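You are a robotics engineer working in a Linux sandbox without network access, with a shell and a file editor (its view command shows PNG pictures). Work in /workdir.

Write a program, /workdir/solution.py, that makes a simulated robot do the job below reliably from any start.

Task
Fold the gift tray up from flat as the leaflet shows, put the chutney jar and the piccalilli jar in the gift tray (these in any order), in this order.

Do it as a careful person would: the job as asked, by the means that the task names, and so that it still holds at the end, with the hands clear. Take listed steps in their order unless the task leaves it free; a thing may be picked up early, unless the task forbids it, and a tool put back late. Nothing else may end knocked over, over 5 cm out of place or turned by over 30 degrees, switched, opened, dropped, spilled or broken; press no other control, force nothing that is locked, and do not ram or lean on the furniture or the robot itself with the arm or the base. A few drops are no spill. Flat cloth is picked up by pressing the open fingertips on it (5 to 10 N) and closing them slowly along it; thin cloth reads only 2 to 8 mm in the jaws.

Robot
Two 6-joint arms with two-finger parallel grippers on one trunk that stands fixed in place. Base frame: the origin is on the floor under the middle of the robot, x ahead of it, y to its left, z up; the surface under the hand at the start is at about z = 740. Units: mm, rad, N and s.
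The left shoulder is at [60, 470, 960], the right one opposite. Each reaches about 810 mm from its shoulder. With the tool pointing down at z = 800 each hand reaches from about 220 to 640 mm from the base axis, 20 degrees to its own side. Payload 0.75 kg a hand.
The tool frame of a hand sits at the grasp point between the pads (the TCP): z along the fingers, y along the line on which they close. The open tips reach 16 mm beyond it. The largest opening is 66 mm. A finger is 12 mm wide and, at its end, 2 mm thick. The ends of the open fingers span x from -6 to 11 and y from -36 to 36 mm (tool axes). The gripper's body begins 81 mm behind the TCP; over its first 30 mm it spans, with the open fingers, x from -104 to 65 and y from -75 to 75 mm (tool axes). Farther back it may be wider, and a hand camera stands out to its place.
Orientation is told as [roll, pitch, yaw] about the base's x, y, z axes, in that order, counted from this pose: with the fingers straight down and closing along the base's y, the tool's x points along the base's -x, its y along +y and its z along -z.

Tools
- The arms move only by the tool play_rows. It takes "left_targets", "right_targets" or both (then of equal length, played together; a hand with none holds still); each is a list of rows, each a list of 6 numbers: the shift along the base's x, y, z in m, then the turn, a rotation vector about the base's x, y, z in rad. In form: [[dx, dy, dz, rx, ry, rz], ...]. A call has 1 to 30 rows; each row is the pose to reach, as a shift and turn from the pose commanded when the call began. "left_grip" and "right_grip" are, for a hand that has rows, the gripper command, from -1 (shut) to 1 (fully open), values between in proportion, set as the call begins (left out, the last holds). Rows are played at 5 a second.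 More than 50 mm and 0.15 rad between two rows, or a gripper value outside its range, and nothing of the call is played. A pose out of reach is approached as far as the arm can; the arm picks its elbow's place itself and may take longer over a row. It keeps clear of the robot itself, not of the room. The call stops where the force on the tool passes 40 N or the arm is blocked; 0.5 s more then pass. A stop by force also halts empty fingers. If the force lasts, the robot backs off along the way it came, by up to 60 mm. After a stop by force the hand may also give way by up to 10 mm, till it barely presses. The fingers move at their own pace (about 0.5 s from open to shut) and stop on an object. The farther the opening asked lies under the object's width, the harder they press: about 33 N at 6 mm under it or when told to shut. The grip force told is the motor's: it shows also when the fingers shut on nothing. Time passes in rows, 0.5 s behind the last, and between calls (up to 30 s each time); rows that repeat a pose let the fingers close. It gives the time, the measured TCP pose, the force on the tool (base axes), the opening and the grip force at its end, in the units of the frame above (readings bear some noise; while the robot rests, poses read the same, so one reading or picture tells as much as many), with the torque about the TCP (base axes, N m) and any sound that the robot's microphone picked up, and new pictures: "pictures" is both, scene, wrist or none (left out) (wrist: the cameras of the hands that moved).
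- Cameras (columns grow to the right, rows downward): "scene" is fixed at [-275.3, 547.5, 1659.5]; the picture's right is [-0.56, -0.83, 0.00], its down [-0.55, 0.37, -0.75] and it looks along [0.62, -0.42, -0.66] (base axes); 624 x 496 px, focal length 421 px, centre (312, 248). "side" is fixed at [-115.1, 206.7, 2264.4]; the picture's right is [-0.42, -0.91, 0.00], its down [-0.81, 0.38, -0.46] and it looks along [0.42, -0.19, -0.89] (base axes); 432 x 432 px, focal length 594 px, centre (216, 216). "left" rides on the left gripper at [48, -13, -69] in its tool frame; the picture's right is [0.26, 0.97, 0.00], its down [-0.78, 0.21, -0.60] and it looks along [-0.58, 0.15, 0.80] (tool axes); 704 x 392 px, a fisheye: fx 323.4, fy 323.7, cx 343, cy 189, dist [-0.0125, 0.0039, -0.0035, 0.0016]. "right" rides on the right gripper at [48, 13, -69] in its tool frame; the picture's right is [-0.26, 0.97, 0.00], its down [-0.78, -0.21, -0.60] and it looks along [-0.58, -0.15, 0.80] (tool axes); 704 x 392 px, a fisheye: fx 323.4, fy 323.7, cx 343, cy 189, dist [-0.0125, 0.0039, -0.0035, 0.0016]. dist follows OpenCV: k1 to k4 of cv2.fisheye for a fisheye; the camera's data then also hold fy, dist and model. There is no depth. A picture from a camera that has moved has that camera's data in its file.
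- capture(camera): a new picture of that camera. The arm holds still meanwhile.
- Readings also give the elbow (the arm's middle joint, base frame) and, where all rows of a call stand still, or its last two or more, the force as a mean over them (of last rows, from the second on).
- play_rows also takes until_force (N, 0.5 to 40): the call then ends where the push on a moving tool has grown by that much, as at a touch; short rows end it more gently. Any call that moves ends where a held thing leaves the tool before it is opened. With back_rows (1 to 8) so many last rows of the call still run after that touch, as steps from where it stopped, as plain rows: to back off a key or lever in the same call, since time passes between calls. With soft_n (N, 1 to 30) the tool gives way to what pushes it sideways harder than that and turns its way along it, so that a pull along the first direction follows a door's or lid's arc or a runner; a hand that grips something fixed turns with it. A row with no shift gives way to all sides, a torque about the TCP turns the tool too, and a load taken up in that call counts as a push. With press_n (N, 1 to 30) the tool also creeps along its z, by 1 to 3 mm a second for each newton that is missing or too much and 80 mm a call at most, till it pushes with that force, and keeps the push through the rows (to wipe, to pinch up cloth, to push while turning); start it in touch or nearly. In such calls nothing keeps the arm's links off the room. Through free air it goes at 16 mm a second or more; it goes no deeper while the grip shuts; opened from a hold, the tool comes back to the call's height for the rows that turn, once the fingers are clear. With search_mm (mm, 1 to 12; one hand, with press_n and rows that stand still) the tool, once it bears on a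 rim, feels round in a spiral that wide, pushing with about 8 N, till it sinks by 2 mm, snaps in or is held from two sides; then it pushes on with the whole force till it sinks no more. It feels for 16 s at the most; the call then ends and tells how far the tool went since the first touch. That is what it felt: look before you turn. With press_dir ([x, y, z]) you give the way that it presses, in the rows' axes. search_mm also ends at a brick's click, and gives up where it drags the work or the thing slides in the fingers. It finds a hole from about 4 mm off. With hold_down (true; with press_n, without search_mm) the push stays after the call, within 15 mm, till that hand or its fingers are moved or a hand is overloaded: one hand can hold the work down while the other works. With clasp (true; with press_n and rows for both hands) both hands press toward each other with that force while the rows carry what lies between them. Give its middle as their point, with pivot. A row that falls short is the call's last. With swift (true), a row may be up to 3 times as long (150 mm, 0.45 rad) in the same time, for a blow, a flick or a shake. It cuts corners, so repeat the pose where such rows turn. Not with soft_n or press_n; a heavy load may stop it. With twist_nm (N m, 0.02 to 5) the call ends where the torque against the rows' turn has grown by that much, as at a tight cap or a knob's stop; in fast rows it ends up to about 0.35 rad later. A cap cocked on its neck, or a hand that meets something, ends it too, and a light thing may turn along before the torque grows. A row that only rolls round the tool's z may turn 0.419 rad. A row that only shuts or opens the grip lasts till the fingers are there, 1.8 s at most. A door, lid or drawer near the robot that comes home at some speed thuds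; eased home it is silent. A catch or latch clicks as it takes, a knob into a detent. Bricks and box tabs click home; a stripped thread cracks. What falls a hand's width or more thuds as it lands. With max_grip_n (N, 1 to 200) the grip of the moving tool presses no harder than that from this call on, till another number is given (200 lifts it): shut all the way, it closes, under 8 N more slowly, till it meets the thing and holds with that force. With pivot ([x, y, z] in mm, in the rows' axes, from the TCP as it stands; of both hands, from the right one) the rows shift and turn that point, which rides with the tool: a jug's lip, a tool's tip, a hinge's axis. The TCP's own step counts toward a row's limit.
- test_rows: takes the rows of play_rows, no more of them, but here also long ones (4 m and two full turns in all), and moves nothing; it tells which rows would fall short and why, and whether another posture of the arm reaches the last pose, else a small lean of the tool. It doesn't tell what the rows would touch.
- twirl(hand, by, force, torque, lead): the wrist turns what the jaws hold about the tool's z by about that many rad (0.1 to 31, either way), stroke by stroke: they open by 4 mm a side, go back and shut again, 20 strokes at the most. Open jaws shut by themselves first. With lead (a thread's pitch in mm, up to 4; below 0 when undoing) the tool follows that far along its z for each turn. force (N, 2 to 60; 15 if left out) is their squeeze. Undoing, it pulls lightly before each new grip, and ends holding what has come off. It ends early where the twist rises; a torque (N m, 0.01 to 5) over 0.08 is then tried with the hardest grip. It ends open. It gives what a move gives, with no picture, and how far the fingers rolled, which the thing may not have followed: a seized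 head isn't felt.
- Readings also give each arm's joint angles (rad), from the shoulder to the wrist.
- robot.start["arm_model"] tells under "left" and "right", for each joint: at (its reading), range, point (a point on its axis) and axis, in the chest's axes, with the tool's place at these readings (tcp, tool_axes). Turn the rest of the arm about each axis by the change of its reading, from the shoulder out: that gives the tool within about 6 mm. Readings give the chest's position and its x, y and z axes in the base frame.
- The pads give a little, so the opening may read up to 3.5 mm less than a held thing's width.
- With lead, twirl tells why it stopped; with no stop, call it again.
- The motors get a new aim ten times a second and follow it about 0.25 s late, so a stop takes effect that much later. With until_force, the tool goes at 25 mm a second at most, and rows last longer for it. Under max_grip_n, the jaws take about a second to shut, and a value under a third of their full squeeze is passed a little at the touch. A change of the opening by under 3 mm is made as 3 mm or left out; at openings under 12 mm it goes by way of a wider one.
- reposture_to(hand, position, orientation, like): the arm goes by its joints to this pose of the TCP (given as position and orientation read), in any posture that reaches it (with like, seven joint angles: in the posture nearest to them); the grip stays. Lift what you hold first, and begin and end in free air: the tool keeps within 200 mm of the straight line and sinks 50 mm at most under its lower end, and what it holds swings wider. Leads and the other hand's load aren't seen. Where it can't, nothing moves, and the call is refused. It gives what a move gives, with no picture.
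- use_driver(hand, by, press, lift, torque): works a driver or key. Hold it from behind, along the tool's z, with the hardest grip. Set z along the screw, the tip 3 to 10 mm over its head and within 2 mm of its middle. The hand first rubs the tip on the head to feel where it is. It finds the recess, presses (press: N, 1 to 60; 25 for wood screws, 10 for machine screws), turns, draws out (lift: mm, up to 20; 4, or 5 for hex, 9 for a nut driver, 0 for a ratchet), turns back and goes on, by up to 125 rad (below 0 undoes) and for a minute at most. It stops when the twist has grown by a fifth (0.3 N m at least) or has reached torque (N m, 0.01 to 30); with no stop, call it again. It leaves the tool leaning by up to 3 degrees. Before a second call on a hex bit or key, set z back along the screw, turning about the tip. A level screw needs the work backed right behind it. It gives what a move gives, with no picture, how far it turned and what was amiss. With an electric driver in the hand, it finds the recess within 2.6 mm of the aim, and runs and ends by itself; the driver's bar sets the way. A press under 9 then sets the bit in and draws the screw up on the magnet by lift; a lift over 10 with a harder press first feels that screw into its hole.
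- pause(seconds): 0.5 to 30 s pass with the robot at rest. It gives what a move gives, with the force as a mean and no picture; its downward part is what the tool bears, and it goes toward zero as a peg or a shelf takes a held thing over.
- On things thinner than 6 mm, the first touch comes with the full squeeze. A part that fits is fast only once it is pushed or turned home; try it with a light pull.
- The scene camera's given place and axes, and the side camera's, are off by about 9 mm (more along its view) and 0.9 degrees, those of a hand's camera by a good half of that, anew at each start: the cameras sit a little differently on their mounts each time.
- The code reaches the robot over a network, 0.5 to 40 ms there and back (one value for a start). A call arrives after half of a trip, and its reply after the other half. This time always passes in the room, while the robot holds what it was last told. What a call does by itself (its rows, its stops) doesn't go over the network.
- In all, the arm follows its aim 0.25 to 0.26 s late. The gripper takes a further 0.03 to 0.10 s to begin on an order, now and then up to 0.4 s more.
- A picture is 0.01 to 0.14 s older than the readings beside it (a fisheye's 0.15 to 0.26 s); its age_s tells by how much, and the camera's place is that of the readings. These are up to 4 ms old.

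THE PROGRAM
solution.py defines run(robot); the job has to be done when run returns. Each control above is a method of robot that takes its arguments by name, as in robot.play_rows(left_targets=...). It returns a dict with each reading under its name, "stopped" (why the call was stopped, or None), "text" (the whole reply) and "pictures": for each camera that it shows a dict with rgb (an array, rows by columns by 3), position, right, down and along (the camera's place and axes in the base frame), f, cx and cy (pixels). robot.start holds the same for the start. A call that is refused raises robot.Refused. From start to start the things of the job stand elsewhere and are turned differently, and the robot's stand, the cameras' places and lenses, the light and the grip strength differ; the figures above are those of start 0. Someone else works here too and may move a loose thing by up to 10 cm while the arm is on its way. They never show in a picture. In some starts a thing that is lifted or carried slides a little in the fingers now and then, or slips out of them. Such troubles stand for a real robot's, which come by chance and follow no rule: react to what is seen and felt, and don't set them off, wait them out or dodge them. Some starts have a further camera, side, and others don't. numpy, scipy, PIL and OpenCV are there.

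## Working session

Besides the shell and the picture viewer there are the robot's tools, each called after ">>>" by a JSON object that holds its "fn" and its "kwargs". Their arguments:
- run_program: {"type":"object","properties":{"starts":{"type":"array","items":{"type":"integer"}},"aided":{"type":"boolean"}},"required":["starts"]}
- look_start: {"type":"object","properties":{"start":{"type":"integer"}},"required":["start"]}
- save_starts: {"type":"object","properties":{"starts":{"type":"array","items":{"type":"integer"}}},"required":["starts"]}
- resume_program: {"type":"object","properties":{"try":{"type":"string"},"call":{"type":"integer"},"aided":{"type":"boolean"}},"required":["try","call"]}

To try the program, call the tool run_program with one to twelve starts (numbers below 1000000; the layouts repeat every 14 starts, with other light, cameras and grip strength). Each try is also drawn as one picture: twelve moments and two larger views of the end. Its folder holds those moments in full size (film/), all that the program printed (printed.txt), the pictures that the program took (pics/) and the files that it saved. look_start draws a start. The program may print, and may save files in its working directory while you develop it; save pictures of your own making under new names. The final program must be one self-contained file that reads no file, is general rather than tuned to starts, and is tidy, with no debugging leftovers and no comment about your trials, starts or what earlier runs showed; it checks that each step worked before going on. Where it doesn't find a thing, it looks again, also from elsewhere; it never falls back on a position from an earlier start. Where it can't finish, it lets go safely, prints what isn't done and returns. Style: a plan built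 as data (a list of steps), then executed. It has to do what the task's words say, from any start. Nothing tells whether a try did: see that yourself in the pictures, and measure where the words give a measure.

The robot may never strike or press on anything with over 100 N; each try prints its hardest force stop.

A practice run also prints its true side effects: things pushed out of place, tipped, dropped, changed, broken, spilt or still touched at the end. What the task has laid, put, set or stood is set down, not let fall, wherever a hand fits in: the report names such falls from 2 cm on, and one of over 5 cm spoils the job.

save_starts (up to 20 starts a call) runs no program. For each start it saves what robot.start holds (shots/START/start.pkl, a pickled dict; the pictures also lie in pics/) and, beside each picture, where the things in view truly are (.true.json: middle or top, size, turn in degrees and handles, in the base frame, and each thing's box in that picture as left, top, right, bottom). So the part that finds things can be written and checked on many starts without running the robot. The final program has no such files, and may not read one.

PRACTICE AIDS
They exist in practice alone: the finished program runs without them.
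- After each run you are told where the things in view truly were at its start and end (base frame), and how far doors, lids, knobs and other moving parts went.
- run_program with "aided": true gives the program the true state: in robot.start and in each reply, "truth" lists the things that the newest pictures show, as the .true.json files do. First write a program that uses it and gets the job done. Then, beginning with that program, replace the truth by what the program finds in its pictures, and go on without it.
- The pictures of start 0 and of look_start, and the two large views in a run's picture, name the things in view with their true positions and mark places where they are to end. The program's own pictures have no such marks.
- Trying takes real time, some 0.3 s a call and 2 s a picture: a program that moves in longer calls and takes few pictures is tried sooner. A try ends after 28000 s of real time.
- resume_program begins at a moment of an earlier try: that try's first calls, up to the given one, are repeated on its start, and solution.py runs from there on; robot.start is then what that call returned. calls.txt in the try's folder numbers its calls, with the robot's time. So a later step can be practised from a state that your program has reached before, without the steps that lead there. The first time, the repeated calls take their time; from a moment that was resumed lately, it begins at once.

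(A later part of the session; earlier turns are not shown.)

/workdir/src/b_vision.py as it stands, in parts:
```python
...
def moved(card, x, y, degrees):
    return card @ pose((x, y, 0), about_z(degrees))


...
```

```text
truly, at the end (base frame, mm): gift tray middle [372.0, -108.0, 741.0], turned -106.0 degrees; chutney jar middle [372.0, 233.0, 762.0], turned 124.0 degrees; gift tray inside top [376.0, -109.0, 742.0], turned -106.0 degrees; piccalilli jar middle [422.0, -309.0, 762.0], turned -175.0 degrees; gift tray right outer wall middle [342.0, -216.0, 741.0], turned to 0.0 degrees (shut 90.0, open 0.0); gift tray right wall top middle [334.0, -243.0, 741.0], turned to -0.0 degrees (shut 90.0, open 0.0); gift tray right back ear middle [420.0, -234.0, 741.0], turned to -0.0 degrees (shut 90.0, open 0.0); gift tray back wall middle [451.0, -131.0, 741.0], turned to -0.0 degrees (shut 90.0, open 0.0); gift tray right front ear middle [265.0, -190.0, 741.0], turned to -0.0 degrees (shut 90.0, open 0.0); gift tray front wall middle [293.0, -86.0, 741.0], turned to -0.0 degrees (shut 90.0, open 0.0); gift tray right inner wall middle [326.0, -270.0, 741.0], turned to -0.0 degrees (shut 90.0, open 0.0); gift tray left inner wall middle [417.0, 54.0, 741.0], turned to -0.0 degrees (shut 90.0, open 0.0); gift tray left wall top middle [410.0, 27.0, 741.0], turned to -0.0 degrees (shut 90.0, open 0.0); gift tray left front ear middle [324.0, 17.0, 741.0], turned to -0.0 degrees (shut 90.0, open 0.0); gift tray left outer wall middle [402.0, 0.0, 741.0], turned to 0.0 degrees (shut 90.0, open 0.0); gift tray left back ear middle [478.0, -26.0, 741.0], turned to 0.0 degrees (shut 90.0, open 0.0)
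truly, parts that move: gift tray right back ear turns from 90 (shut) to 0 (open) degrees: -0 at the start, -0 to -0 on the way, -0 at the end; gift tray right wall top turns from 90 (shut) to 0 (open) degrees: -0 at the start, -0 to -0 on the way, -0 at the end; gift tray right outer wall turns from 90 (shut) to 0 (open) degrees: 0 at the start, 0 to 0 on the way, 0 at the end; gift tray right inner wall turns from 90 (shut) to 0 (open) degrees: -0 at the start, -0 to -0 on the way, -0 at the end; gift tray back wall turns from 90 (shut) to 0 (open) degrees: -0 at the start, -0 to -0 on the way, -0 at the end; gift tray right front ear turns from 90 (shut) to 0 (open) degrees: -0 at the start, -0 to -0 on the way, -0 at the end; gift tray left front ear turns from 90 (shut) to 0 (open) degrees: -0 at the start, -0 to -0 on the way, -0 at the end; gift tray front wall turns from 90 (shut) to 0 (open) degrees: -0 at the start, -0 to -0 on the way, -0 at the end
find the flat tray
find the jars
clear the left jar out of the way
  the jar is no longer under the hand
clear the left jar out of the way
  the jar is no longer under the hand
clear the left jar out of the way
  the jar is no longer under the hand
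clear the left jar out of the way
  the jar is no longer under the hand
clear the left jar out of the way
  the jar is no longer under the hand
Not done: clear the left jar out of the way; clear the right jar out of the way; turn a long wall to the right hand; lift the edge of the long wall on the right; raise the long wall on the right; turn a long wall to the left hand; lift the edge of the long wall on the left; raise the long wall on the left; turn the tray's ends to the hands; lift the edge of the flap on the right; lift the edge of the flap on the left; fold in the ears on the right; fold in the ears on the left; square the long walls; lift the end on the right; lift the end on the left; roll over and lock the end on the right; roll over and lock the end on the left; put the left jar in the tray; put the right jar in the tray

start 165: the program ran to its end; ended at 580 s after 248 calls; force stops 1, the hardest at 40 N; side effects: none; picture: runs/061_start165/film.png
truly, at the start (base frame, mm): gift tray middle [401.0, -32.0, 741.0], turned 16.0 degrees; chutney jar middle [456.0, 213.0, 762.0], turned 161.0 degrees; gift tray inside top [400.0, -28.0, 742.0], turned 16.0 degrees; piccalilli jar middle [236.0, -280.0, 762.0], turned -87.0 degrees; gift tray back wall middle [379.0, 47.0, 741.0], turned to -0.0 degrees (shut 90.0, open 0.0); gift tray left back ear middle [276.0, 16.0, 741.0], turned to 0.0 degrees (shut 90.0, open 0.0); gift tray right back ear middle [483.0, 76.0, 741.0], turned to -0.0 degrees (shut 90.0, open 0.0); gift tray left front ear middle [320.0, -139.0, 741.0], turned to -0.0 degrees (shut 90.0, open 0.0); gift tray front wall middle [424.0, -111.0, 741.0], turned to -0.0 degrees (shut 90.0, open 0.0); gift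 tray left outer wall middle [294.0, -63.0, 741.0], turned to 0.0 degrees (shut 90.0, open 0.0); gift tray left wall top middle [267.0, -71.0, 741.0], turned to -0.0 degrees (shut 90.0, open 0.0); gift tray right outer wall middle [509.0, -1.0, 741.0], turned to 0.0 degrees (shut 90.0, open 0.0); gift tray left inner wall middle [240.0, -78.0, 741.0], turned to -0.0 degrees (shut 90.0, open 0.0); gift tray right wall top middle [536.0, 7.0, 741.0], turned to -0.0 degrees (shut 90.0, open 0.0); gift tray right front ear middle [527.0, -79.0, 741.0], turned to -0.0 degrees (shut 90.0, open 0.0); gift tray right inner wall middle [563.0, 15.0, 741.0], turned to -0.0 degrees (shut 90.0, open 0.0)
truly, at the end (base frame, mm): gift tray middle [376.0, -5.0, 741.0], turned -91.0 degrees; chutney jar middle [381.0, 26.0, 764.0], turned 81.0 degrees; gift tray inside top [380.0, -5.0, 742.0], turned -91.0 degrees; piccalilli jar middle [376.0, -44.0, 764.0], turned -180.0 degrees; gift tray right wall top middle [376.0, -89.0, 793.0], turned to 90.3 degrees (shut 90.0, open 0.0); gift tray left wall top middle [377.0, 79.0, 793.0], turned to 89.6 degrees (shut 90.0, open 0.0); gift tray right outer wall middle [376.0, -91.0, 767.0], turned to 89.5 degrees (shut 90.0, open 0.0); gift tray right inner wall middle [376.0, -86.0, 767.0], turned to 89.8 degrees (shut 90.0, open 0.0); gift tray right back ear middle [408.0, -89.0, 766.0], turned to 89.5 degrees (shut 90.0, open 0.0); gift tray right front ear middle [344.0, -88.0, 766.0], turned to 89.5 degrees (shut 90.0, open 0.0); gift tray left outer wall middle [377.0, 81.0, 767.0], turned to 89.5 degrees (shut 90.0, open 0.0); gift tray left inner wall middle [377.0, 77.0, 767.0], turned to 90.8 degrees (shut 90.0, open 0.0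); gift tray left front ear middle [345.0, 79.0, 766.0], turned to 89.5 degrees (shut 90.0, open 0.0); gift tray left back ear middle [409.0, 78.0, 766.0], turned to 89.5 degrees (shut 90.0, open 0.0); gift tray back wall middle [433.0, -5.0, 767.0], turned to 89.4 degrees (shut 90.0, open 0.0); gift tray front wall middle [320.0, -4.0, 767.0], turned to 89.0 degrees (shut 90.0, open 0.0)
truly, parts that move: gift tray back wall turns from 90 (shut) to 0 (open) degrees: -0 at the start, -0.1 to 149.3 on the way, 89.4 at the end; gift tray left back ear turns from 90 (shut) to 0 (open) degrees: 0 at the start, -27.7 to 157.2 on the way, 89.5 at the end; gift tray right back ear turns from 90 (shut) to 0 (open) degrees: -0 at the start, -27.7 to 154.5 on the way, 89.5 at the end; gift tray left front ear turns from 90 (shut) to 0 (open) degrees: -0 at the start, -20.7 to 156.1 on the way, 89.5 at the end; gift tray front wall turns from 90 (shut) to 0 (open) degrees: -0 at the start, -0.1 to 146.3 on the way, 89 at the end; gift tray left outer wall turns from 90 (shut) to 0 (open) degrees: 0 at the start, -0.2 to 90.5 on the way, 89.5 at the end; gift tray left wall top turns from 90 (shut) to 0 (open) degrees: -0 at the start, -0 to 103.3 on the way, 89.6 at the end; gift tray right outer wall turns from 90 (shut) to 0 (open) degrees: 0 at the start, -0.2 to 90.6 on the way, 89.5 at the end
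find the flat tray
find the jars
clear the left jar out of the way
turn a long wall to the right hand
lift the edge of the long wall on the right
raise the long wall on the right
turn a long wall to the left hand
lift the edge of the long wall on the left
  stopped in row 2 (left hand): the force on the tool passed its limit at 40 N (the readings are from after the stop); the commanded pose is now the measured one
raise the long wall on the left
turn the tray's ends to the hands
lift the edge of the flap on the right
lift the edge of the flap on the left
fold in the ears on the right
fold in the ears on the left
square the long walls
lift the end on the right
lift the end on the left
roll over and lock the end on the right
roll over and lock the end on the left
put the left jar in the tray
put the right jar in the tray
  the jar is no longer under the hand
put the right jar in the tray
The tray is folded and holds both jars.

start 166: the program ran to its end; ended at 666 s after 293 calls; force stops 0; side effects: none; picture: runs/061_start166/film.png
truly, at the start (base frame, mm): gift tray middle [429.0, -76.0, 741.0], turned 133.0 degrees; chutney jar middle [446.0, 249.0, 762.0], turned 146.0 degrees; gift tray inside top [426.0, -78.0, 742.0], turned 133.0 degrees; piccalilli jar middle [391.0, -287.0, 762.0], turned -11.0 degrees; gift tray left back ear middle [443.0, -209.0, 741.0], turned to 0.0 degrees (shut 90.0, open 0.0); gift tray back wall middle [369.0, -132.0, 741.0], turned to -0.0 degrees (shut 90.0, open 0.0); gift tray right inner wall middle [314.0, 47.0, 741.0], turned to -0.0 degrees (shut 90.0, open 0.0); gift tray right wall top middle [333.0, 27.0, 741.0], turned to -0.0 degrees (shut 90.0, open 0.0); gift tray left outer wall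 middle [505.0, -158.0, 741.0], turned to 0.0 degrees (shut 90.0, open 0.0); gift tray right back ear middle [296.0, -52.0, 741.0], turned to -0.0 degrees (shut 90.0, open 0.0); gift tray right outer wall middle [352.0, 6.0, 741.0], turned to 0.0 degrees (shut 90.0, open 0.0); gift tray left wall top middle [524.0, -178.0, 741.0], turned to -0.0 degrees (shut 90.0, open 0.0); gift tray left inner wall middle [543.0, -199.0, 741.0], turned to -0.0 degrees (shut 90.0, open 0.0); gift tray right front ear middle [414.0, 58.0, 741.0], turned to -0.0 degrees (shut 90.0, open 0.0); gift tray left front ear middle [561.0, -100.0, 741.0], turned to -0.0 degrees (shut 90.0, open 0.0); gift tray front wall middle [489.0, -20.0, 741.0], turned to -0.0 degrees (shut 90.0, open 0.0)
truly, at the end (base frame, mm): gift tray middle [373.0, -6.0, 741.0], turned 90.0 degrees; chutney jar middle [368.0, 29.0, 764.0], turned 63.0 degrees; gift tray inside top [369.0, -6.0, 742.0], turned 90.0 degrees; piccalilli jar middle [371.0, -41.0, 764.0], turned 66.0 degrees; gift tray left wall top middle [372.0, -89.0, 793.0], turned to 88.3 degrees (shut 90.0, open 0.0); gift tray right wall top middle [373.0, 78.0, 793.0], turned to 88.2 degrees (shut 90.0, open 0.0); gift tray left outer wall middle [372.0, -92.0, 767.0], turned to 89.5 degrees (shut 90.0, open 0.0); gift tray left inner wall middle [372.0, -87.0, 768.0], turned to 91.8 degrees (shut 90.0, open 0.0); gift tray left front ear middle [404.0, -89.0, 766.0], turned to 89.5 degrees (shut 90.0, open 0.0); gift tray left back ear middle [341.0, -89.0, 766.0], turned to 89.5 degrees (shut 90.0, open 0.0); gift tray right outer wall middle [373.0, 80.0, 767.0], turned to 89.5 degrees (shut 90.0, open 0.0); gift tray right inner wall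 middle [373.0, 76.0, 768.0], turned to 92.2 degrees (shut 90.0, open 0.0); gift tray right back ear middle [341.0, 78.0, 766.0], turned to 89.5 degrees (shut 90.0, open 0.0); gift tray right front ear middle [405.0, 78.0, 766.0], turned to 89.5 degrees (shut 90.0, open 0.0); gift tray front wall middle [429.0, -6.0, 767.0], turned to 89.3 degrees (shut 90.0, open 0.0); gift tray back wall middle [316.0, -6.0, 767.0], turned to 89.2 degrees (shut 90.0, open 0.0)
truly, parts that move: gift tray left back ear turns from 90 (shut) to 0 (open) degrees: 0 at the start, -25.8 to 160.2 on the way, 89.5 at the end; gift tray back wall turns from 90 (shut) to 0 (open) degrees: -0 at the start, -0.1 to 148.1 on the way, 89.2 at the end; gift tray right inner wall turns from 90 (shut) to 0 (open) degrees: -0 at the start, -0.2 to 108 on the way, 92.2 at the end; gift tray right wall top turns from 90 (shut) to 0 (open) degrees: -0 at the start, -0 to 103.1 on the way, 88.2 at the end; gift tray left outer wall turns from 90 (shut) to 0 (open) degrees: 0 at the start, -0.2 to 90.6 on the way, 89.5 at the end; gift tray right back ear turns from 90 (shut) to 0 (open) degrees: -0 at the start, -25.8 to 157.7 on the way, 89.5 at the end; gift tray right outer wall turns from 90 (shut) to 0 (open) degrees: 0 at the start, -0.2 to 90.6 on the way, 89.5 at the end; gift tray left wall top turns from 90 (shut) to 0 (open) degrees: -0 at the start, -0.1 to 103.8 on the way, 88.3 at the end
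find the flat tray
find the jars
clear the left jar out of the way
clear the right jar out of the way
turn a long wall to the right hand
turn a long wall to the right hand
turn a long wall to the right hand
turn a long wall to the right hand
turn a long wall to the right hand
lift the edge of the long wall on the right
lift the edge of the long wall on the right
raise the long wall on the right
turn a long wall to the left hand
lift the edge of the long wall on the left
lift the edge of the long wall on the left
lift the edge of the long wall on the left
raise the long wall on the left
turn the tray's ends to the hands
lift the edge of the flap on the right
lift the edge of the flap on the left
lift the edge of the flap on the left
fold in the ears on the right
fold in the ears on the left
square the long walls
lift the end on the right
lift the end on the left
roll over and lock the end on the right
roll over and lock the end on the left
put the left jar in the tray
put the right jar in the tray
The tray is folded and holds both jars.

start 167: the program ran to its end; ended at 632 s after 277 calls; force stops 1, the hardest at 40 N; side effects: none; picture: runs/061_start167/film.png
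truly, at the start (base frame, mm): gift tray middle [499.0, 17.0, 741.0], turned -71.0 degrees; chutney jar middle [514.0, 251.0, 762.0], turned -79.0 degrees; gift tray inside top [503.0, 18.0, 742.0], turned -71.0 degrees; piccalilli jar middle [313.0, -286.0, 762.0], turned -16.0 degrees; gift tray left inner wall middle [445.0, 176.0, 741.0], turned to -0.0 degrees (shut 90.0, open 0.0); gift tray left wall top middle [454.0, 150.0, 741.0], turned to -0.0 degrees (shut 90.0, open 0.0); gift tray left front ear middle [388.0, 94.0, 741.0], turned to -0.0 degrees (shut 90.0, open 0.0); gift tray left outer wall middle [463.0, 123.0, 741.0], turned to 0.0 degrees (shut 90.0, open 0.0); gift tray left back ear middle [541.0, 145.0, 741.0], turned to 0.0 degrees (shut 90.0, open 0.0); gift tray front wall middle [421.0, -9.0, 741.0], turned to -0.0 degrees (shut 90.0, open 0.0); gift tray right front ear middle [458.0, -111.0, 741.0], turned to -0.0 degrees (shut 90.0, open 0.0); gift tray back wall middle [577.0, 43.0, 741.0], turned to -0.0 degrees (shut 90.0, open 0.0); gift tray right outer wall middle [535.0, -89.0, 741.0], turned to 0.0 degrees (shut 90.0, open 0.0); gift tray right wall top middle [544.0, -116.0, 741.0], turned to -0.0 degrees (shut 90.0, open 0.0); gift tray right inner wall middle [553.0, -142.0, 741.0], turned to -0.0 degrees (shut 90.0, open 0.0)
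truly, at the end (base frame, mm): gift tray middle [382.0, 3.0, 741.0], turned 91.0 degrees; chutney jar middle [382.0, 39.0, 764.0], turned -162.0 degrees; piccalilli jar middle [383.0, -32.0, 764.0], turned 66.0 degrees; gift tray right wall top middle [380.0, 87.0, 793.0], turned to 89.3 degrees (shut 90.0, open 0.0); gift tray left wall top middle [384.0, -81.0, 793.0], turned to 88.9 degrees (shut 90.0, open 0.0); gift tray left outer wall middle [384.0, -83.0, 767.0], turned to 89.5 degrees (shut 90.0, open 0.0); gift tray right outer wall middle [380.0, 89.0, 767.0], turned to 89.5 degrees (shut 90.0, open 0.0); gift tray left inner wall middle [384.0, -78.0, 767.0], turned to 91.2 degrees (shut 90.0, open 0.0); gift tray right inner wall middle [380.0, 84.0, 767.0], turned to 91.1 degrees (shut 90.0, open 0.0); gift tray left back ear middle [352.0, -82.0, 766.0], turned to 89.5 degrees (shut 90.0, open 0.0); gift tray right back ear middle [348.0, 86.0, 766.0], turned to 89.5 degrees (shut 90.0, open 0.0); gift tray left front ear middle [415.0, -80.0, 766.0], turned to 89.5 degrees (shut 90.0, open 0.0); gift tray right front ear middle [412.0, 87.0, 766.0], turned to 89.5 degrees (shut 90.0, open 0.0); gift tray back wall middle [325.0, 2.0, 767.0], turned to 89.3 degrees (shut 90.0, open 0.0); gift tray front wall middle [438.0, 4.0, 767.0], turned to 89.3 degrees (shut 90.0, open 0.0)
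truly, parts that move: gift tray left inner wall turns from 90 (shut) to 0 (open) degrees: -0 at the start, -0.2 to 105.7 on the way, 91.2 at the end; gift tray left wall top turns from 90 (shut) to 0 (open) degrees: -0 at the start, -0.1 to 102.9 on the way, 88.9 at the end; gift tray left front ear turns from 90 (shut) to 0 (open) degrees: -0 at the start, -28.6 to 159.5 on the way, 89.5 at the end; gift tray left outer wall turns from 90 (shut) to 0 (open) degrees: 0 at the start, -0.2 to 90.6 on the way, 89.5 at the end; gift tray left back ear turns from 90 (shut) to 0 (open) degrees: 0 at the start, -27.7 to 157.5 on the way, 89.5 at the end; gift tray front wall turns from 90 (shut) to 0 (open) degrees: -0 at the start, -0 to 150.2 on the way, 89.3 at the end; gift tray right front ear turns from 90 (shut) to 0 (open) degrees: -0 at the start, -28.6 to 155 on the way, 89.5 at the end; gift tray back wall turns from 90 (shut) to 0 (open) degrees: -0 at the start, -0 to 149.4 on the way, 89.3 at the end
find the flat tray
find the jars
clear the left jar out of the way
clear the right jar out of the way
turn a long wall to the right hand
turn a long wall to the right hand
lift the edge of the long wall on the right
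lift the edge of the long wall on the right
  stopped in row 7 (right hand): the force on the tool passed its limit at 40 N (the readings are from after the stop); the commanded pose is now the measured one
lift the edge of the long wall on the right
raise the long wall on the right
turn a long wall to the left hand
lift the edge of the long wall on the left
lift the edge of the long wall on the left
raise the long wall on the left
turn the tray's ends to the hands
lift the edge of the flap on the right
lift the edge of the flap on the left
fold in the ears on the right
fold in the ears on the left
square the long walls
lift the end on the right
lift the end on the left
roll over and lock the end on the right
roll over and lock the end on the left
put the left jar in the tray
put the right jar in the tray
The tray is folded and holds both jars.

start 168: the program ran to its end; ended at 572 s after 244 calls; force stops 0; side effects: none; picture: runs/061_start168/film.png
truly, at the start (base frame, mm): gift tray middle [451.0, -65.0, 741.0], turned 98.0 degrees; chutney jar middle [680.0, 243.0, 762.0], turned 179.0 degrees; gift tray inside top [447.0, -65.0, 742.0], turned 98.0 degrees; piccalilli jar middle [333.0, -403.0, 762.0], turned -117.0 degrees; gift tray left inner wall middle [473.0, -232.0, 741.0], turned to -0.0 degrees (shut 90.0, open 0.0); gift tray left wall top middle [469.0, -204.0, 741.0], turned to -0.0 degrees (shut 90.0, open 0.0); gift tray left outer wall middle [466.0, -176.0, 741.0], turned to 0.0 degrees (shut 90.0, open 0.0); gift tray left back ear middle [385.0, -182.0, 741.0], turned to 0.0 degrees (shut 90.0, open 0.0); gift tray left front ear middle [545.0, -161.0, 741.0], turned to -0.0 degrees (shut 90.0, open 0.0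); gift tray back wall middle [370.0, -76.0, 741.0], turned to -0.0 degrees (shut 90.0, open 0.0); gift tray front wall middle [532.0, -54.0, 741.0], turned to -0.0 degrees (shut 90.0, open 0.0); leaflet middle [772.0, -96.0, 873.0], turned -76.0 degrees; gift tray right back ear middle [357.0, 32.0, 741.0], turned to -0.0 degrees (shut 90.0, open 0.0); gift tray right outer wall middle [436.0, 46.0, 741.0], turned to 0.0 degrees (shut 90.0, open 0.0); gift tray right front ear middle [517.0, 53.0, 741.0], turned to -0.0 degrees (shut 90.0, open 0.0)
truly, at the end (base frame, mm): gift tray middle [384.0, -4.0, 741.0], turned -88.0 degrees; chutney jar middle [378.0, 32.0, 764.0], turned 96.0 degrees; gift tray inside top [388.0, -4.0, 742.0], turned -88.0 degrees; piccalilli jar middle [383.0, -40.0, 764.0], turned -40.0 degrees; gift tray right wall top middle [386.0, -87.0, 793.0], turned to 90.1 degrees (shut 90.0, open 0.0); gift tray left wall top middle [381.0, 80.0, 793.0], turned to 89.0 degrees (shut 90.0, open 0.0); gift tray right outer wall middle [386.0, -90.0, 767.0], turned to 89.5 degrees (shut 90.0, open 0.0); gift tray right inner wall middle [386.0, -85.0, 767.0], turned to 90.1 degrees (shut 90.0, open 0.0); gift tray right front ear middle [354.0, -88.0, 766.0], turned to 89.5 degrees (shut 90.0, open 0.0); gift tray right back ear middle [418.0, -86.0, 766.0], turned to 89.5 degrees (shut 90.0, open 0.0); gift tray left outer wall middle [381.0, 82.0, 767.0], turned to 89.5 degrees (shut 90.0, open 0.0); gift tray left inner wall middle [381.0, 78.0, 767.0], turned to 91.4 degrees (shut 90.0, open 0.0); gift tray left front ear middle [349.0, 79.0, 766.0], turned to 89.5 degrees (shut 90.0, open 0.0); gift tray left back ear middle [413.0, 81.0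, 766.0], turned to 89.5 degrees (shut 90.0, open 0.0); gift tray front wall middle [327.0, -5.0, 767.0], turned to 89.3 degrees (shut 90.0, open 0.0); gift tray back wall middle [440.0, -2.0, 767.0], turned to 89.3 degrees (shut 90.0, open 0.0)
truly, parts that move: gift tray left inner wall turns from 90 (shut) to 0 (open) degrees: -0 at the start, -0.7 to 107.3 on the way, 91.4 at the end; gift tray left wall top turns from 90 (shut) to 0 (open) degrees: -0 at the start, -0 to 101.7 on the way, 89 at the end; gift tray left outer wall turns from 90 (shut) to 0 (open) degrees: 0 at the start, -0.2 to 90.6 on the way, 89.5 at the end; gift tray left back ear turns from 90 (shut) to 0 (open) degrees: 0 at the start, -18.6 to 158.7 on the way, 89.5 at the end; gift tray left front ear turns from 90 (shut) to 0 (open) degrees: -0 at the start, -25.2 to 158.3 on the way, 89.5 at the end; gift tray back wall turns from 90 (shut) to 0 (open) degrees: -0 at the start, -0.1 to 145.7 on the way, 89.3 at the end; gift tray front wall turns from 90 (shut) to 0 (open) degrees: -0 at the start, -0 to 147.9 on the way, 89.3 at the end; gift tray right back ear turns from 90 (shut) to 0 (open) degrees: -0 at the start, -18.6 to 159.1 on the way, 89.5 at the end
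find the flat tray
find the jars
clear the left jar out of the way
turn a long wall to the right hand
turn a long wall to the right hand
lift the edge of the long wall on the right
raise the long wall on the right
turn a long wall to the left hand
lift the edge of the long wall on the left
raise the long wall on the left
turn the tray's ends to the hands
lift the edge of the flap on the right
lift the edge of the flap on the left
fold in the ears on the right
fold in the ears on the left
square the long walls
lift the end on the right
lift the end on the left
roll over and lock the end on the right
roll over and lock the end on the left
put the left jar in the tray
put the right jar in the tray
The tray is folded and holds both jars.

start 169: the program ran to its end; ended at 585 s after 253 calls; force stops 0; side effects: none; picture: runs/061_start169/film.png
truly, at the start (base frame, mm): gift tray middle [417.0, 4.0, 741.0], turned -123.0 degrees; chutney jar middle [358.0, 240.0, 762.0], turned -173.0 degrees; gift tray inside top [421.0, 2.0, 742.0], turned -123.0 degrees; piccalilli jar middle [450.0, -316.0, 762.0], turned 27.0 degrees; gift tray left front ear middle [409.0, 138.0, 741.0], turned to -0.0 degrees (shut 90.0, open 0.0); gift tray left wall top middle [494.0, 121.0, 741.0], turned to -0.0 degrees (shut 90.0, open 0.0); gift tray left outer wall middle [478.0, 98.0, 741.0], turned to 0.0 degrees (shut 90.0, open 0.0); gift tray left inner wall middle [509.0, 145.0, 741.0], turned to -0.0 degrees (shut 90.0, open 0.0); gift tray front wall middle [348.0, 49.0, 741.0], turned to -0.0 degrees (shut 90.0, open 0.0); gift tray right inner wall middle [326.0, -137.0, 741.0], turned to -0.0 degrees (shut 90.0, open 0.0); gift tray right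 wall top middle [341.0, -114.0, 741.0], turned to -0.0 degrees (shut 90.0, open 0.0); gift tray right outer wall middle [356.0, -90.0, 741.0], turned to 0.0 degrees (shut 90.0, open 0.0); gift tray left back ear middle [544.0, 50.0, 741.0], turned to 0.0 degrees (shut 90.0, open 0.0); gift tray right back ear middle [426.0, -130.0, 741.0], turned to -0.0 degrees (shut 90.0, open 0.0); gift tray right front ear middle [291.0, -43.0, 741.0], turned to -0.0 degrees (shut 90.0, open 0.0); gift tray back wall middle [486.0, -41.0, 741.0], turned to -0.0 degrees (shut 90.0, open 0.0)
truly, at the end (base frame, mm): gift tray middle [384.0, -5.0, 741.0], turned 89.0 degrees; chutney jar middle [382.0, 31.0, 764.0], turned 104.0 degrees; gift tray inside top [380.0, -5.0, 742.0], turned 89.0 degrees; piccalilli jar middle [382.0, -39.0, 764.0], turned 108.0 degrees; gift tray left wall top middle [382.0, -89.0, 793.0], turned to 89.1 degrees (shut 90.0, open 0.0); gift tray right wall top middle [386.0, 79.0, 793.0], turned to 89.8 degrees (shut 90.0, open 0.0); gift tray left outer wall middle [382.0, -91.0, 767.0], turned to 89.5 degrees (shut 90.0, open 0.0); gift tray left inner wall middle [382.0, -86.0, 767.0], turned to 91.0 degrees (shut 90.0, open 0.0); gift tray left front ear middle [414.0, -89.0, 766.0], turned to 89.5 degrees (shut 90.0, open 0.0); gift tray right outer wall middle [386.0, 81.0, 767.0], turned to 89.5 degrees (shut 90.0, open 0.0); gift tray left back ear middle [351.0, -88.0, 766.0], turned to 89.5 degrees (shut 90.0, open 0.0); gift tray right inner wall middle [386.0, 77.0, 767.0], turned to 90.6 degrees (shut 90.0, open 0.0); gift tray right back ear middle [354.0, 80.0, 766.0], turned to 89.5 degrees (shut 90.0, open 0.0); gift tray right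 front ear middle [418.0, 78.0, 766.0], turned to 89.5 degrees (shut 90.0, open 0.0); gift tray front wall middle [441.0, -6.0, 767.0], turned to 89.3 degrees (shut 90.0, open 0.0); gift tray back wall middle [328.0, -4.0, 767.0], turned to 89.3 degrees (shut 90.0, open 0.0)
truly, parts that move: gift tray left front ear turns from 90 (shut) to 0 (open) degrees: -0 at the start, -27.7 to 158.4 on the way, 89.5 at the end; gift tray left wall top turns from 90 (shut) to 0 (open) degrees: -0 at the start, -0 to 103.2 on the way, 89.1 at the end; gift tray left outer wall turns from 90 (shut) to 0 (open) degrees: 0 at the start, -0.2 to 90.6 on the way, 89.5 at the end; gift tray left inner wall turns from 90 (shut) to 0 (open) degrees: -0 at the start, -0 to 106.8 on the way, 91 at the end; gift tray front wall turns from 90 (shut) to 0 (open) degrees: -0 at the start, -0 to 149.8 on the way, 89.3 at the end; gift tray right inner wall turns from 90 (shut) to 0 (open) degrees: -0 at the start, -0.4 to 103.7 on the way, 90.6 at the end; gift tray right wall top turns from 90 (shut) to 0 (open) degrees: -0 at the start, -0 to 103.7 on the way, 89.8 at the end; gift tray right outer wall turns from 90 (shut) to 0 (open) degrees: 0 at the start, -0.2 to 90.6 on the way, 89.5 at the end
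find the flat tray
find the jars
clear the left jar out of the way
clear the right jar out of the way
turn a long wall to the right hand
lift the edge of the long wall on the right
raise the long wall on the right
turn a long wall to the left hand
lift the edge of the long wall on the left
raise the long wall on the left
turn the tray's ends to the hands
lift the edge of the flap on the right
lift the edge of the flap on the left
lift the edge of the flap on the left
fold in the ears on the right
fold in the ears on the left
square the long walls
lift the end on the right
lift the end on the left
roll over and lock the end on the right
roll over and lock the end on the left
put the left jar in the tray
put the right jar in the tray
The tray is folded and holds both jars.

start 170: the program ran to its end; ended at 597 s after 260 calls; force stops 0; side effects: none; picture: runs/061_start170/film.png
truly, at the start (base frame, mm): gift tray middle [474.0, 33.0, 741.0], turned 91.0 degrees; chutney jar middle [283.0, 237.0, 762.0], turned -19.0 degrees; gift tray inside top [470.0, 33.0, 742.0], turned 91.0 degrees; piccalilli jar middle [439.0, -322.0, 762.0], turned -104.0 degrees; gift tray left back ear middle [395.0, -76.0, 741.0], turned to 0.0 degrees (shut 90.0, open 0.0); gift tray left inner wall middle [477.0, -135.0, 741.0], turned to -0.0 degrees (shut 90.0, open 0.0); gift tray left wall top middle [477.0, -107.0, 741.0], turned to -0.0 degrees (shut 90.0, open 0.0); gift tray left outer wall middle [476.0, -79.0, 741.0], turned to 0.0 degrees (shut 90.0, open 0.0); gift tray back wall middle [392.0, 32.0, 741.0], turned to -0.0 degrees (shut 90.0, open 0.0); gift tray right back ear middle [391.0, 139.0, 741.0], turned to -0.0 degrees (shut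 90.0, open 0.0); gift tray right outer wall middle [471.0, 145.0, 741.0], turned to 0.0 degrees (shut 90.0, open 0.0); gift tray right wall top middle [471.0, 174.0, 741.0], turned to -0.0 degrees (shut 90.0, open 0.0); gift tray left front ear middle [556.0, -73.0, 741.0], turned to -0.0 degrees (shut 90.0, open 0.0); gift tray right inner wall middle [470.0, 201.0, 741.0], turned to -0.0 degrees (shut 90.0, open 0.0); gift tray front wall middle [556.0, 35.0, 741.0], turned to -0.0 degrees (shut 90.0, open 0.0); gift tray right front ear middle [552.0, 143.0, 741.0], turned to -0.0 degrees (shut 90.0, open 0.0)
truly, at the end (base frame, mm): gift tray middle [389.0, -11.0, 741.0], turned -89.0 degrees; chutney jar middle [388.0, 25.0, 764.0], turned -99.0 degrees; gift tray inside top [393.0, -11.0, 742.0], turned -89.0 degrees; piccalilli jar middle [391.0, -45.0, 764.0], turned -22.0 degrees; gift tray right wall top middle [391.0, -95.0, 793.0], turned to 88.4 degrees (shut 90.0, open 0.0); gift tray left wall top middle [387.0, 73.0, 793.0], turned to 89.0 degrees (shut 90.0, open 0.0); gift tray right outer wall middle [391.0, -97.0, 767.0], turned to 89.5 degrees (shut 90.0, open 0.0); gift tray right inner wall middle [390.0, -92.0, 768.0], turned to 91.7 degrees (shut 90.0, open 0.0); gift tray right back ear middle [422.0, -94.0, 766.0], turned to 89.5 degrees (shut 90.0, open 0.0); gift tray left outer wall middle [387.0, 75.0, 767.0], turned to 89.5 degrees (shut 90.0, open 0.0); gift tray left inner wall middle [387.0, 70.0, 767.0], turned to 91.4 degrees (shut 90.0, open 0.0); gift tray left front ear middle [356.0, 72.0, 766.0], turned to 89.5 degrees (shut 90.0, open 0.0); gift tray left back ear middle [419.0, 73.0, 766.0], turned to 89.5 degrees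 (shut 90.0, open 0.0); gift tray front wall middle [333.0, -12.0, 767.0], turned to 89.3 degrees (shut 90.0, open 0.0); gift tray back wall middle [445.0, -10.0, 767.0], turned to 89.3 degrees (shut 90.0, open 0.0)
truly, parts that move: gift tray left back ear turns from 90 (shut) to 0 (open) degrees: 0 at the start, -26.1 to 158.6 on the way, 89.5 at the end; gift tray left inner wall turns from 90 (shut) to 0 (open) degrees: -0 at the start, -0.6 to 108.3 on the way, 91.4 at the end; gift tray left wall top turns from 90 (shut) to 0 (open) degrees: -0 at the start, -0 to 101.2 on the way, 89 at the end; gift tray left outer wall turns from 90 (shut) to 0 (open) degrees: 0 at the start, -0.2 to 90.5 on the way, 89.5 at the end; gift tray back wall turns from 90 (shut) to 0 (open) degrees: -0 at the start, -0.1 to 148.2 on the way, 89.3 at the end; gift tray right back ear turns from 90 (shut) to 0 (open) degrees: -0 at the start, -26.1 to 157.4 on the way, 89.5 at the end; gift tray right outer wall turns from 90 (shut) to 0 (open) degrees: 0 at the start, -0.2 to 90.5 on the way, 89.5 at the end; gift tray right wall top turns from 90 (shut) to 0 (open) degrees: -0 at the start, -0 to 103.7 on the way, 88.4 at the end
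find the flat tray
find the jars
clear the left jar out of the way
clear the right jar out of the way
turn a long wall to the right hand
turn a long wall to the right hand
lift the edge of the long wall on the right
raise the long wall on the right
turn a long wall to the left hand
lift the edge of the long wall on the left
raise the long wall on the left
turn the tray's ends to the hands
lift the edge of the flap on the right
lift the edge of the flap on the left
fold in the ears on the right
fold in the ears on the left
square the long walls
lift the end on the right
lift the end on the left
roll over and lock the end on the right
roll over and lock the end on the left
put the left jar in the tray
put the right jar in the tray
The tray is folded and holds both jars.

start 171: the program ran to its end; ended at 601 s after 262 calls; force stops 1, the hardest at 40 N; side effects: none; picture: runs/061_start171/film.png
truly, at the start (base frame, mm): gift tray middle [434.0, 49.0, 741.0], turned 111.0 degrees; chutney jar middle [289.0, 323.0, 762.0], turned 83.0 degrees; gift tray inside top [430.0, 48.0, 742.0], turned 111.0 degrees; piccalilli jar middle [427.0, -315.0, 762.0], turned -78.0 degrees; gift tray right wall top middle [384.0, 180.0, 741.0], turned to -0.0 degrees (shut 90.0, open 0.0); gift tray right inner wall middle [374.0, 206.0, 741.0], turned to -0.0 degrees (shut 90.0, open 0.0); gift tray right outer wall middle [394.0, 154.0, 741.0], turned to 0.0 degrees (shut 90.0, open 0.0); gift tray right back ear middle [320.0, 121.0, 741.0], turned to -0.0 degrees (shut 90.0, open 0.0); gift tray right front ear middle [471.0, 178.0, 741.0], turned to -0.0 degrees (shut 90.0, open 0.0); gift tray back wall middle [357.0, 20.0, 741.0], turned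 to -0.0 degrees (shut 90.0, open 0.0); gift tray front wall middle [510.0, 78.0, 741.0], turned to -0.0 degrees (shut 90.0, open 0.0); gift tray left back ear middle [397.0, -80.0, 741.0], turned to 0.0 degrees (shut 90.0, open 0.0); gift tray left outer wall middle [473.0, -56.0, 741.0], turned to 0.0 degrees (shut 90.0, open 0.0); gift tray left wall top middle [484.0, -82.0, 741.0], turned to -0.0 degrees (shut 90.0, open 0.0); gift tray left inner wall middle [493.0, -108.0, 741.0], turned to -0.0 degrees (shut 90.0, open 0.0); gift tray left front ear middle [547.0, -23.0, 741.0], turned to -0.0 degrees (shut 90.0, open 0.0)
truly, at the end (base frame, mm): gift tray middle [380.0, -2.0, 741.0], turned -89.0 degrees; chutney jar middle [377.0, 32.0, 764.0], turned 26.0 degrees; gift tray inside top [384.0, -2.0, 742.0], turned -89.0 degrees; piccalilli jar middle [379.0, -35.0, 764.0], turned 5.0 degrees; gift tray right wall top middle [381.0, -86.0, 793.0], turned to 88.5 degrees (shut 90.0, open 0.0); gift tray left wall top middle [378.0, 81.0, 793.0], turned to 89.0 degrees (shut 90.0, open 0.0); gift tray right outer wall middle [381.0, -88.0, 767.0], turned to 89.5 degrees (shut 90.0, open 0.0); gift tray right inner wall middle [381.0, -84.0, 768.0], turned to 91.6 degrees (shut 90.0, open 0.0); gift tray right front ear middle [350.0, -86.0, 765.0], turned to 89.5 degrees (shut 90.0, open 0.0); gift tray left outer wall middle [378.0, 84.0, 767.0], turned to 89.5 degrees (shut 90.0, open 0.0); gift tray right back ear middle [413.0, -85.0, 765.0], turned to 89.5 degrees (shut 90.0, open 0.0); gift tray left inner wall middle [378.0, 79.0, 767.0], turned to 91.4 degrees (shut 90.0, open 0.0); gift tray left front ear middle [347.0, 81.0, 765.0], turned to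 89.5 degrees (shut 90.0, open 0.0); gift tray left back ear middle [409.0, 82.0, 765.0], turned to 89.5 degrees (shut 90.0, open 0.0); gift tray front wall middle [324.0, -3.0, 767.0], turned to 89.9 degrees (shut 90.0, open 0.0); gift tray back wall middle [435.0, -1.0, 767.0], turned to 90.6 degrees (shut 90.0, open 0.0)
truly, parts that move: gift tray right wall top turns from 90 (shut) to 0 (open) degrees: -0 at the start, -0 to 103.2 on the way, 88.5 at the end; gift tray right inner wall turns from 90 (shut) to 0 (open) degrees: -0 at the start, -0.9 to 105 on the way, 91.6 at the end; gift tray right outer wall turns from 90 (shut) to 0 (open) degrees: 0 at the start, -0.2 to 90.6 on the way, 89.5 at the end; gift tray right back ear turns from 90 (shut) to 0 (open) degrees: -0 at the start, -41.3 to 156.1 on the way, 89.5 at the end; gift tray right front ear turns from 90 (shut) to 0 (open) degrees: -0 at the start, -27.7 to 161.1 on the way, 89.5 at the end; gift tray back wall turns from 90 (shut) to 0 (open) degrees: -0 at the start, -0 to 153 on the way, 90.6 at the end; gift tray front wall turns from 90 (shut) to 0 (open) degrees: -0 at the start, -0 to 149.8 on the way, 89.9 at the end; gift tray left back ear turns from 90 (shut) to 0 (open) degrees: 0 at the start, -41.3 to 157.7 on the way, 89.5 at the end
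find the flat tray
find the jars
clear the right jar out of the way
turn a long wall to the right hand
turn a long wall to the right hand
lift the edge of the long wall on the right
lift the edge of the long wall on the right
lift the edge of the long wall on the right
  stopped in row 2 (right hand): the force on the tool passed its limit at 40 N (the readings are from after the stop); the commanded pose is now the measured one
raise the long wall on the right
turn a long wall to the left hand
lift the edge of the long wall on the left
lift the edge of the long wall on the left
raise the long wall on the left
turn the tray's ends to the hands
lift the edge of the flap on the right
lift the edge of the flap on the left
fold in the ears on the right
fold in the ears on the left
square the long walls
lift the end on the right
lift the end on the left
roll over and lock the end on the right
roll over and lock the end on the left
put the left jar in the tray
put the right jar in the tray
The tray is folded and holds both jars.

start 172: the program ran to its end; ended at 626 s after 274 calls; force stops 0; side effects: none; picture: runs/061_start172/film.png
truly, at the start (base frame, mm): gift tray middle [349.0, -135.0, 741.0], turned 5.0 degrees; chutney jar middle [310.0, 237.0, 762.0], turned -15.0 degrees; gift tray inside top [349.0, -131.0, 742.0], turned 5.0 degrees; piccalilli jar middle [361.0, -379.0, 762.0], turned -94.0 degrees; gift tray back wall middle [342.0, -53.0, 741.0], turned to -0.0 degrees (shut 90.0, open 0.0); gift tray left back ear middle [235.0, -65.0, 741.0], turned to 0.0 degrees (shut 90.0, open 0.0); gift tray left outer wall middle [238.0, -145.0, 741.0], turned to 0.0 degrees (shut 90.0, open 0.0); gift tray right back ear middle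 [449.0, -45.0, 741.0], turned to -0.0 degrees (shut 90.0, open 0.0); gift tray left wall top middle [210.0, -148.0, 741.0], turned to -0.0 degrees (shut 90.0, open 0.0); gift tray left inner wall middle [182.0, -150.0, 741.0], turned to -0.0 degrees (shut 90.0, open 0.0); gift tray right outer wall middle [461.0, -125.0, 741.0], turned to 0.0 degrees (shut 90.0, open 0.0); gift tray front wall middle [357.0, -217.0, 741.0], turned to -0.0 degrees (shut 90.0, open 0.0); gift tray left front ear middle [249.0, -225.0, 741.0], turned to -0.0 degrees (shut 90.0, open 0.0); gift tray right wall top middle [489.0, -122.0, 741.0], turned to -0.0 degrees (shut 90.0, open 0.0); gift tray right inner wall middle [517.0, -120.0, 741.0], turned to -0.0 degrees (shut 90.0, open 0.0); gift tray right front ear middle [464.0, -205.0, 741.0], turned to -0.0 degrees (shut 90.0, open 0.0)
truly, at the end (base frame, mm): gift tray middle [377.0, -5.0, 741.0], turned -92.0 degrees; chutney jar middle [380.0, 29.0, 764.0], turned -99.0 degrees; gift tray inside top [381.0, -6.0, 742.0], turned -92.0 degrees; piccalilli jar middle [376.0, -41.0, 764.0], turned -13.0 degrees; gift tray right wall top middle [374.0, -89.0, 793.0], turned to 90.3 degrees (shut 90.0, open 0.0); gift tray left wall top middle [380.0, 78.0, 793.0], turned to 89.5 degrees (shut 90.0, open 0.0); gift tray right outer wall middle [374.0, -91.0, 767.0], turned to 89.5 degrees (shut 90.0, open 0.0); gift tray right inner wall middle [374.0, -87.0, 767.0], turned to 89.8 degrees (shut 90.0, open 0.0); gift tray right front ear middle [343.0, -88.0, 765.0], turned to 89.5 degrees (shut 90.0, open 0.0); gift tray right back ear middle [406.0, -90.0, 765.0], turned to 89.5 degrees (shut 90.0, open 0.0); gift tray left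 outer wall middle [380.0, 81.0, 767.0], turned to 89.5 degrees (shut 90.0, open 0.0); gift tray left inner wall middle [380.0, 76.0, 767.0], turned to 90.9 degrees (shut 90.0, open 0.0); gift tray left front ear middle [349.0, 79.0, 765.0], turned to 89.5 degrees (shut 90.0, open 0.0); gift tray left back ear middle [412.0, 77.0, 765.0], turned to 89.5 degrees (shut 90.0, open 0.0); gift tray front wall middle [321.0, -3.0, 767.0], turned to 90.2 degrees (shut 90.0, open 0.0); gift tray back wall middle [433.0, -7.0, 767.0], turned to 90.4 degrees (shut 90.0, open 0.0)
truly, parts that move: gift tray back wall turns from 90 (shut) to 0 (open) degrees: -0 at the start, -0.1 to 150.7 on the way, 90.4 at the end; gift tray left back ear turns from 90 (shut) to 0 (open) degrees: 0 at the start, -31.6 to 157.8 on the way, 89.5 at the end; gift tray left outer wall turns from 90 (shut) to 0 (open) degrees: 0 at the start, -0.2 to 90.6 on the way, 89.5 at the end; gift tray right back ear turns from 90 (shut) to 0 (open) degrees: -0 at the start, -31.6 to 156.5 on the way, 89.5 at the end; gift tray left wall top turns from 90 (shut) to 0 (open) degrees: -0 at the start, -0 to 103.2 on the way, 89.5 at the end; gift tray left inner wall turns from 90 (shut) to 0 (open) degrees: -0 at the start, -0.6 to 107.1 on the way, 90.9 at the end; gift tray right outer wall turns from 90 (shut) to 0 (open) degrees: 0 at the start, -0.2 to 90.6 on the way, 89.5 at the end; gift tray front wall turns from 90 (shut) to 0 (open) degrees: -0 at the start, -0.1 to 150.7 on the way, 90.2 at the end
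find the flat tray
find the jars
clear the left jar out of the way
clear the right jar out of the way
  the jar is no longer under the hand
clear the right jar out of the way
turn a long wall to the right hand
lift the edge of the long wall on the right
lift the edge of the long wall on the right
raise the long wall on the right
turn a long wall to the left hand
lift the edge of the long wall on the left
raise the long wall on the left
turn the tray's ends to the hands
lift the edge of the flap on the right
lift the edge of the flap on the left
lift the edge of the flap on the left
fold in the ears on the right
fold in the ears on the left
square the long walls
lift the end on the right
lift the end on the left
roll over and lock the end on the right
roll over and lock the end on the left
put the left jar in the tray
put the right jar in the tray
The tray is folded and holds both jars.

start 174: the program ran to its end; ended at 622 s after 272 calls; force stops 0; side effects: none; picture: runs/061_start174/film.png
truly, at the start (base frame, mm): gift tray middle [372.0, -61.0, 741.0], turned -24.0 degrees; chutney jar middle [451.0, 257.0, 762.0], turned -40.0 degrees; gift tray inside top [374.0, -58.0, 742.0], turned -24.0 degrees; piccalilli jar middle [547.0, -341.0, 762.0], turned 119.0 degrees; gift tray left back ear middle [306.0, 56.0, 741.0], turned to 0.0 degrees (shut 90.0, open 0.0); gift tray left wall top middle [244.0, -5.0, 741.0], turned to -0.0 degrees (shut 90.0, open 0.0); gift tray left outer wall middle [270.0, -16.0, 741.0], turned to 0.0 degrees (shut 90.0, open 0.0); gift tray left inner wall middle [218.0, 6.0, 741.0], turned to -0.0 degrees (shut 90.0, open 0.0); gift tray back wall middle [405.0, 14.0, 741.0], turned to -0.0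 degrees (shut 90.0, open 0.0); gift tray left front ear middle [241.0, -92.0, 741.0], turned to -0.0 degrees (shut 90.0, open 0.0); gift tray front wall middle [339.0, -137.0, 741.0], turned to -0.0 degrees (shut 90.0, open 0.0); gift tray right back ear middle [503.0, -31.0, 741.0], turned to -0.0 degrees (shut 90.0, open 0.0); gift tray right outer wall middle [475.0, -106.0, 741.0], turned to 0.0 degrees (shut 90.0, open 0.0); gift tray right wall top middle [501.0, -118.0, 741.0], turned to -0.0 degrees (shut 90.0, open 0.0); gift tray right front ear middle [439.0, -178.0, 741.0], turned to -0.0 degrees (shut 90.0, open 0.0)
truly, at the end (base frame, mm): gift tray middle [373.0, -12.0, 741.0], turned -90.0 degrees; chutney jar middle [370.0, 23.0, 764.0], turned -120.0 degrees; gift tray inside top [377.0, -12.0, 742.0], turned -90.0 degrees; piccalilli jar middle [371.0, -47.0, 764.0], turned -167.0 degrees; gift tray right wall top middle [373.0, -96.0, 793.0], turned to 91.4 degrees (shut 90.0, open 0.0); gift tray left wall top middle [372.0, 71.0, 793.0], turned to 90.4 degrees (shut 90.0, open 0.0); gift tray right outer wall middle [373.0, -98.0, 767.0], turned to 89.5 degrees (shut 90.0, open 0.0); gift tray right inner wall middle [373.0, -93.0, 767.0], turned to 88.6 degrees (shut 90.0, open 0.0); gift tray right front ear middle [341.0, -96.0, 766.0], turned to 89.5 degrees (shut 90.0, open 0.0); gift tray right back ear middle [405.0, -96.0, 766.0], turned to 89.5 degrees (shut 90.0, open 0.0); gift tray left outer wall middle [372.0, 74.0, 767.0], turned to 89.5 degrees (shut 90.0, open 0.0); gift tray left inner wall middle [372.0, 69.0, 767.0], turned to 90.0 degrees (shut 90.0, open 0.0); gift tray left back ear middle [404.0, 71.0, 766.0], turned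 to 89.5 degrees (shut 90.0, open 0.0); gift tray left front ear middle [340.0, 71.0, 766.0], turned to 89.5 degrees (shut 90.0, open 0.0); gift tray front wall middle [316.0, -13.0, 767.0], turned to 89.2 degrees (shut 90.0, open 0.0); gift tray back wall middle [429.0, -12.0, 767.0], turned to 89.4 degrees (shut 90.0, open 0.0)
truly, parts that move: gift tray left back ear turns from 90 (shut) to 0 (open) degrees: 0 at the start, -22.7 to 159 on the way, 89.5 at the end; gift tray left wall top turns from 90 (shut) to 0 (open) degrees: -0 at the start, -0 to 103.4 on the way, 90.4 at the end; gift tray left outer wall turns from 90 (shut) to 0 (open) degrees: 0 at the start, -0.2 to 90.6 on the way, 89.5 at the end; gift tray left inner wall turns from 90 (shut) to 0 (open) degrees: -0 at the start, -0.5 to 107.7 on the way, 90 at the end; gift tray back wall turns from 90 (shut) to 0 (open) degrees: -0 at the start, -0.1 to 147.1 on the way, 89.4 at the end; gift tray left front ear turns from 90 (shut) to 0 (open) degrees: -0 at the start, -18.8 to 155.4 on the way, 89.5 at the end; gift tray front wall turns from 90 (shut) to 0 (open) degrees: -0 at the start, -0.1 to 145.8 on the way, 89.2 at the end; gift tray right back ear turns from 90 (shut) to 0 (open) degrees: -0 at the start, -22.7 to 157 on the way, 89.5 at the end
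find the flat tray
find the jars
clear the left jar out of the way
turn a long wall to the right hand
turn a long wall to the right hand
lift the edge of the long wall on the right
lift the edge of the long wall on the right
raise the long wall on the right
turn a long wall to the left hand
lift the edge of the long wall on the left
raise the long wall on the left
turn the tray's ends to the hands
lift the edge of the flap on the right
lift the edge of the flap on the left
lift the edge of the flap on the left
fold in the ears on the right
fold in the ears on the left
square the long walls
lift the end on the right
lift the end on the left
roll over and lock the end on the right
roll over and lock the end on the left
put the left jar in the tray
put the right jar in the tray
  the jar is no longer under the hand
put the right jar in the tray
The tray is folded and holds both jars.
```

```bash
cd /workdir
ls runs/061_start164/pics/*.png | xargs -n1 basename | tr '\n' ' '; grep -n "def find_lids" -B12 -A62 src/b_vision.py
```

```text
000_left.png 000_right.png 000_scene.png 000_side.png 001_left.png 001_right.png 002_left.png 002_right.png 004_left.png 004_right.png 005_left.png 005_right.png 007_left.png 007_right.png 008_left.png 008_right.png 010_left.png 010_right.png 013_left.png 015_left.png 020_left.png 020_right.png 023_left.png 025_left.png 029_left.png 029_right.png 032_left.png 034_left.png 039_left.png 039_right.png 042_left.png 044_left.png 048_left.png 048_right.png 051_left.png 053_left.png 058_left.png 058_right.png 417-        if match > best[0]:
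418-            best = (match, on_table(*((vec(*spot) + 50) * cell + corner), degrees))
419-    return best[1], best[0]
420-
421-
422-# ----------------------------------------------------------------------------
423-# The jars: 43 mm wide, 45 mm high, under a gold lid
424-# ----------------------------------------------------------------------------
425-
426-JAR_RADIUS, JAR_HEIGHT = 21.5, 45.0
427-
428-
429:def find_lids(view, low, high, cell):
430-    """The lids of upright jars between the corners low and high, best first: (x, y, score from 0 to 1)."""
431-    pad = int(32 / cell)
432-    xs, ys = (np.arange(a - pad * cell, b + pad * cell, cell) for a, b in zip(low, high))
433-    grid = np.stack([*np.meshgrid(xs, ys, indexing="ij"), np.full((len(xs), len(ys)), TABLE + JAR_HEIGHT)], -1)
434-    placed = carry(inverse(view.pose), grid)
435-    pixels = view.project(placed).astype(np.float32)
436-    rgb = cv2.remap(cv2.GaussianBlur(view.rgb, (0, 0), 0.8), pixels, None, cv2.INTER_LINEAR)
437-    known = cv2.remap(view.usable, pixels, None, cv2.INTER_NEAREST) * (rgb[..., 0] > 20)
438-    known *= view.pose[2, 3] - grid[..., 2] > 0.42 * np.linalg.norm(placed, axis=-1)
439-    tone = np.log(rgb + 12)
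440-    yellow = tone @ vec(-1, 1.6, -0.6)
441-    wood = (view.pale > 0.55) & (view.red > 100)
442-    yellow[rgb[..., 1] < 0.55 * rgb[..., 0]] = np.median(view.tone[wood] @ vec(-1, 1.6, -0.6))
443-    layers = np.dstack([tone, yellow, known]).astype(np.float32)
444-
445-    def ring(radius):
446-        ways = [about_z(degrees)[:2, 0] * radius / cell + pad for degrees in range(0, 360, 15)]
447-        rows, columns = len(xs) - 2 * pad, len(ys) - 2 * pad
448-        return np.array([layers[i:i + rows, j:j + columns] for i, j in np.rint(ways).astype(int)])
449-
450-    core, inner, outer, around = ring(9), ring(JAR_RADIUS - 2.5), ring(JAR_RADIUS + 2.5), ring(30)
451-    seen = inner[..., 4] * outer[..., 4]
452-    step = np.linalg.norm((inner - outer)[..., :4] * (1, 1, 1, 2), axis=-1)
453-    drift = np.linalg.norm((inner - core)[..., :4] * (1, 1, 1, 2), axis=-1)
454-    edge = np.sort(seen * (step - 0.5 * drift) / (step + 0.5 * drift + 0.05), axis=0)[3:16].mean(0)
455-    golden = np.minimum(core[..., 3].mean(0), inner[..., 3].mean(0)) - np.percentile(around[..., 3], 35, axis=0)
456-    score = edge * np.clip(golden / 0.04, 0, 1) * (core[..., 0].min(0) > np.log(90))
457-    score *= ((core[..., 0] - core[..., 2]).mean(0) > 0.12) & ((core[..., 0] - core[..., 1]).max(0) < 0.33)
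458-    lids = []
459-    while len(lids) < 3 and score.max() > 0.1:
460-        i, j = np.unravel_index(np.argmax(score), score.shape)
461-        near = np.zeros(score.shape)
462-        cv2.circle(near, (int(j), int(i)), int(35 / cell), 1, -1)
463-        weight = near * np.maximum(score - 0.7 * score[i, j], 0)
464-        lids.append((*np.tensordot(weight, grid[pad:-pad, pad:-pad, :2], 2) / weight.sum(), score[i, j]))
465-        score = score * (1 - near)
466-    return lids
```

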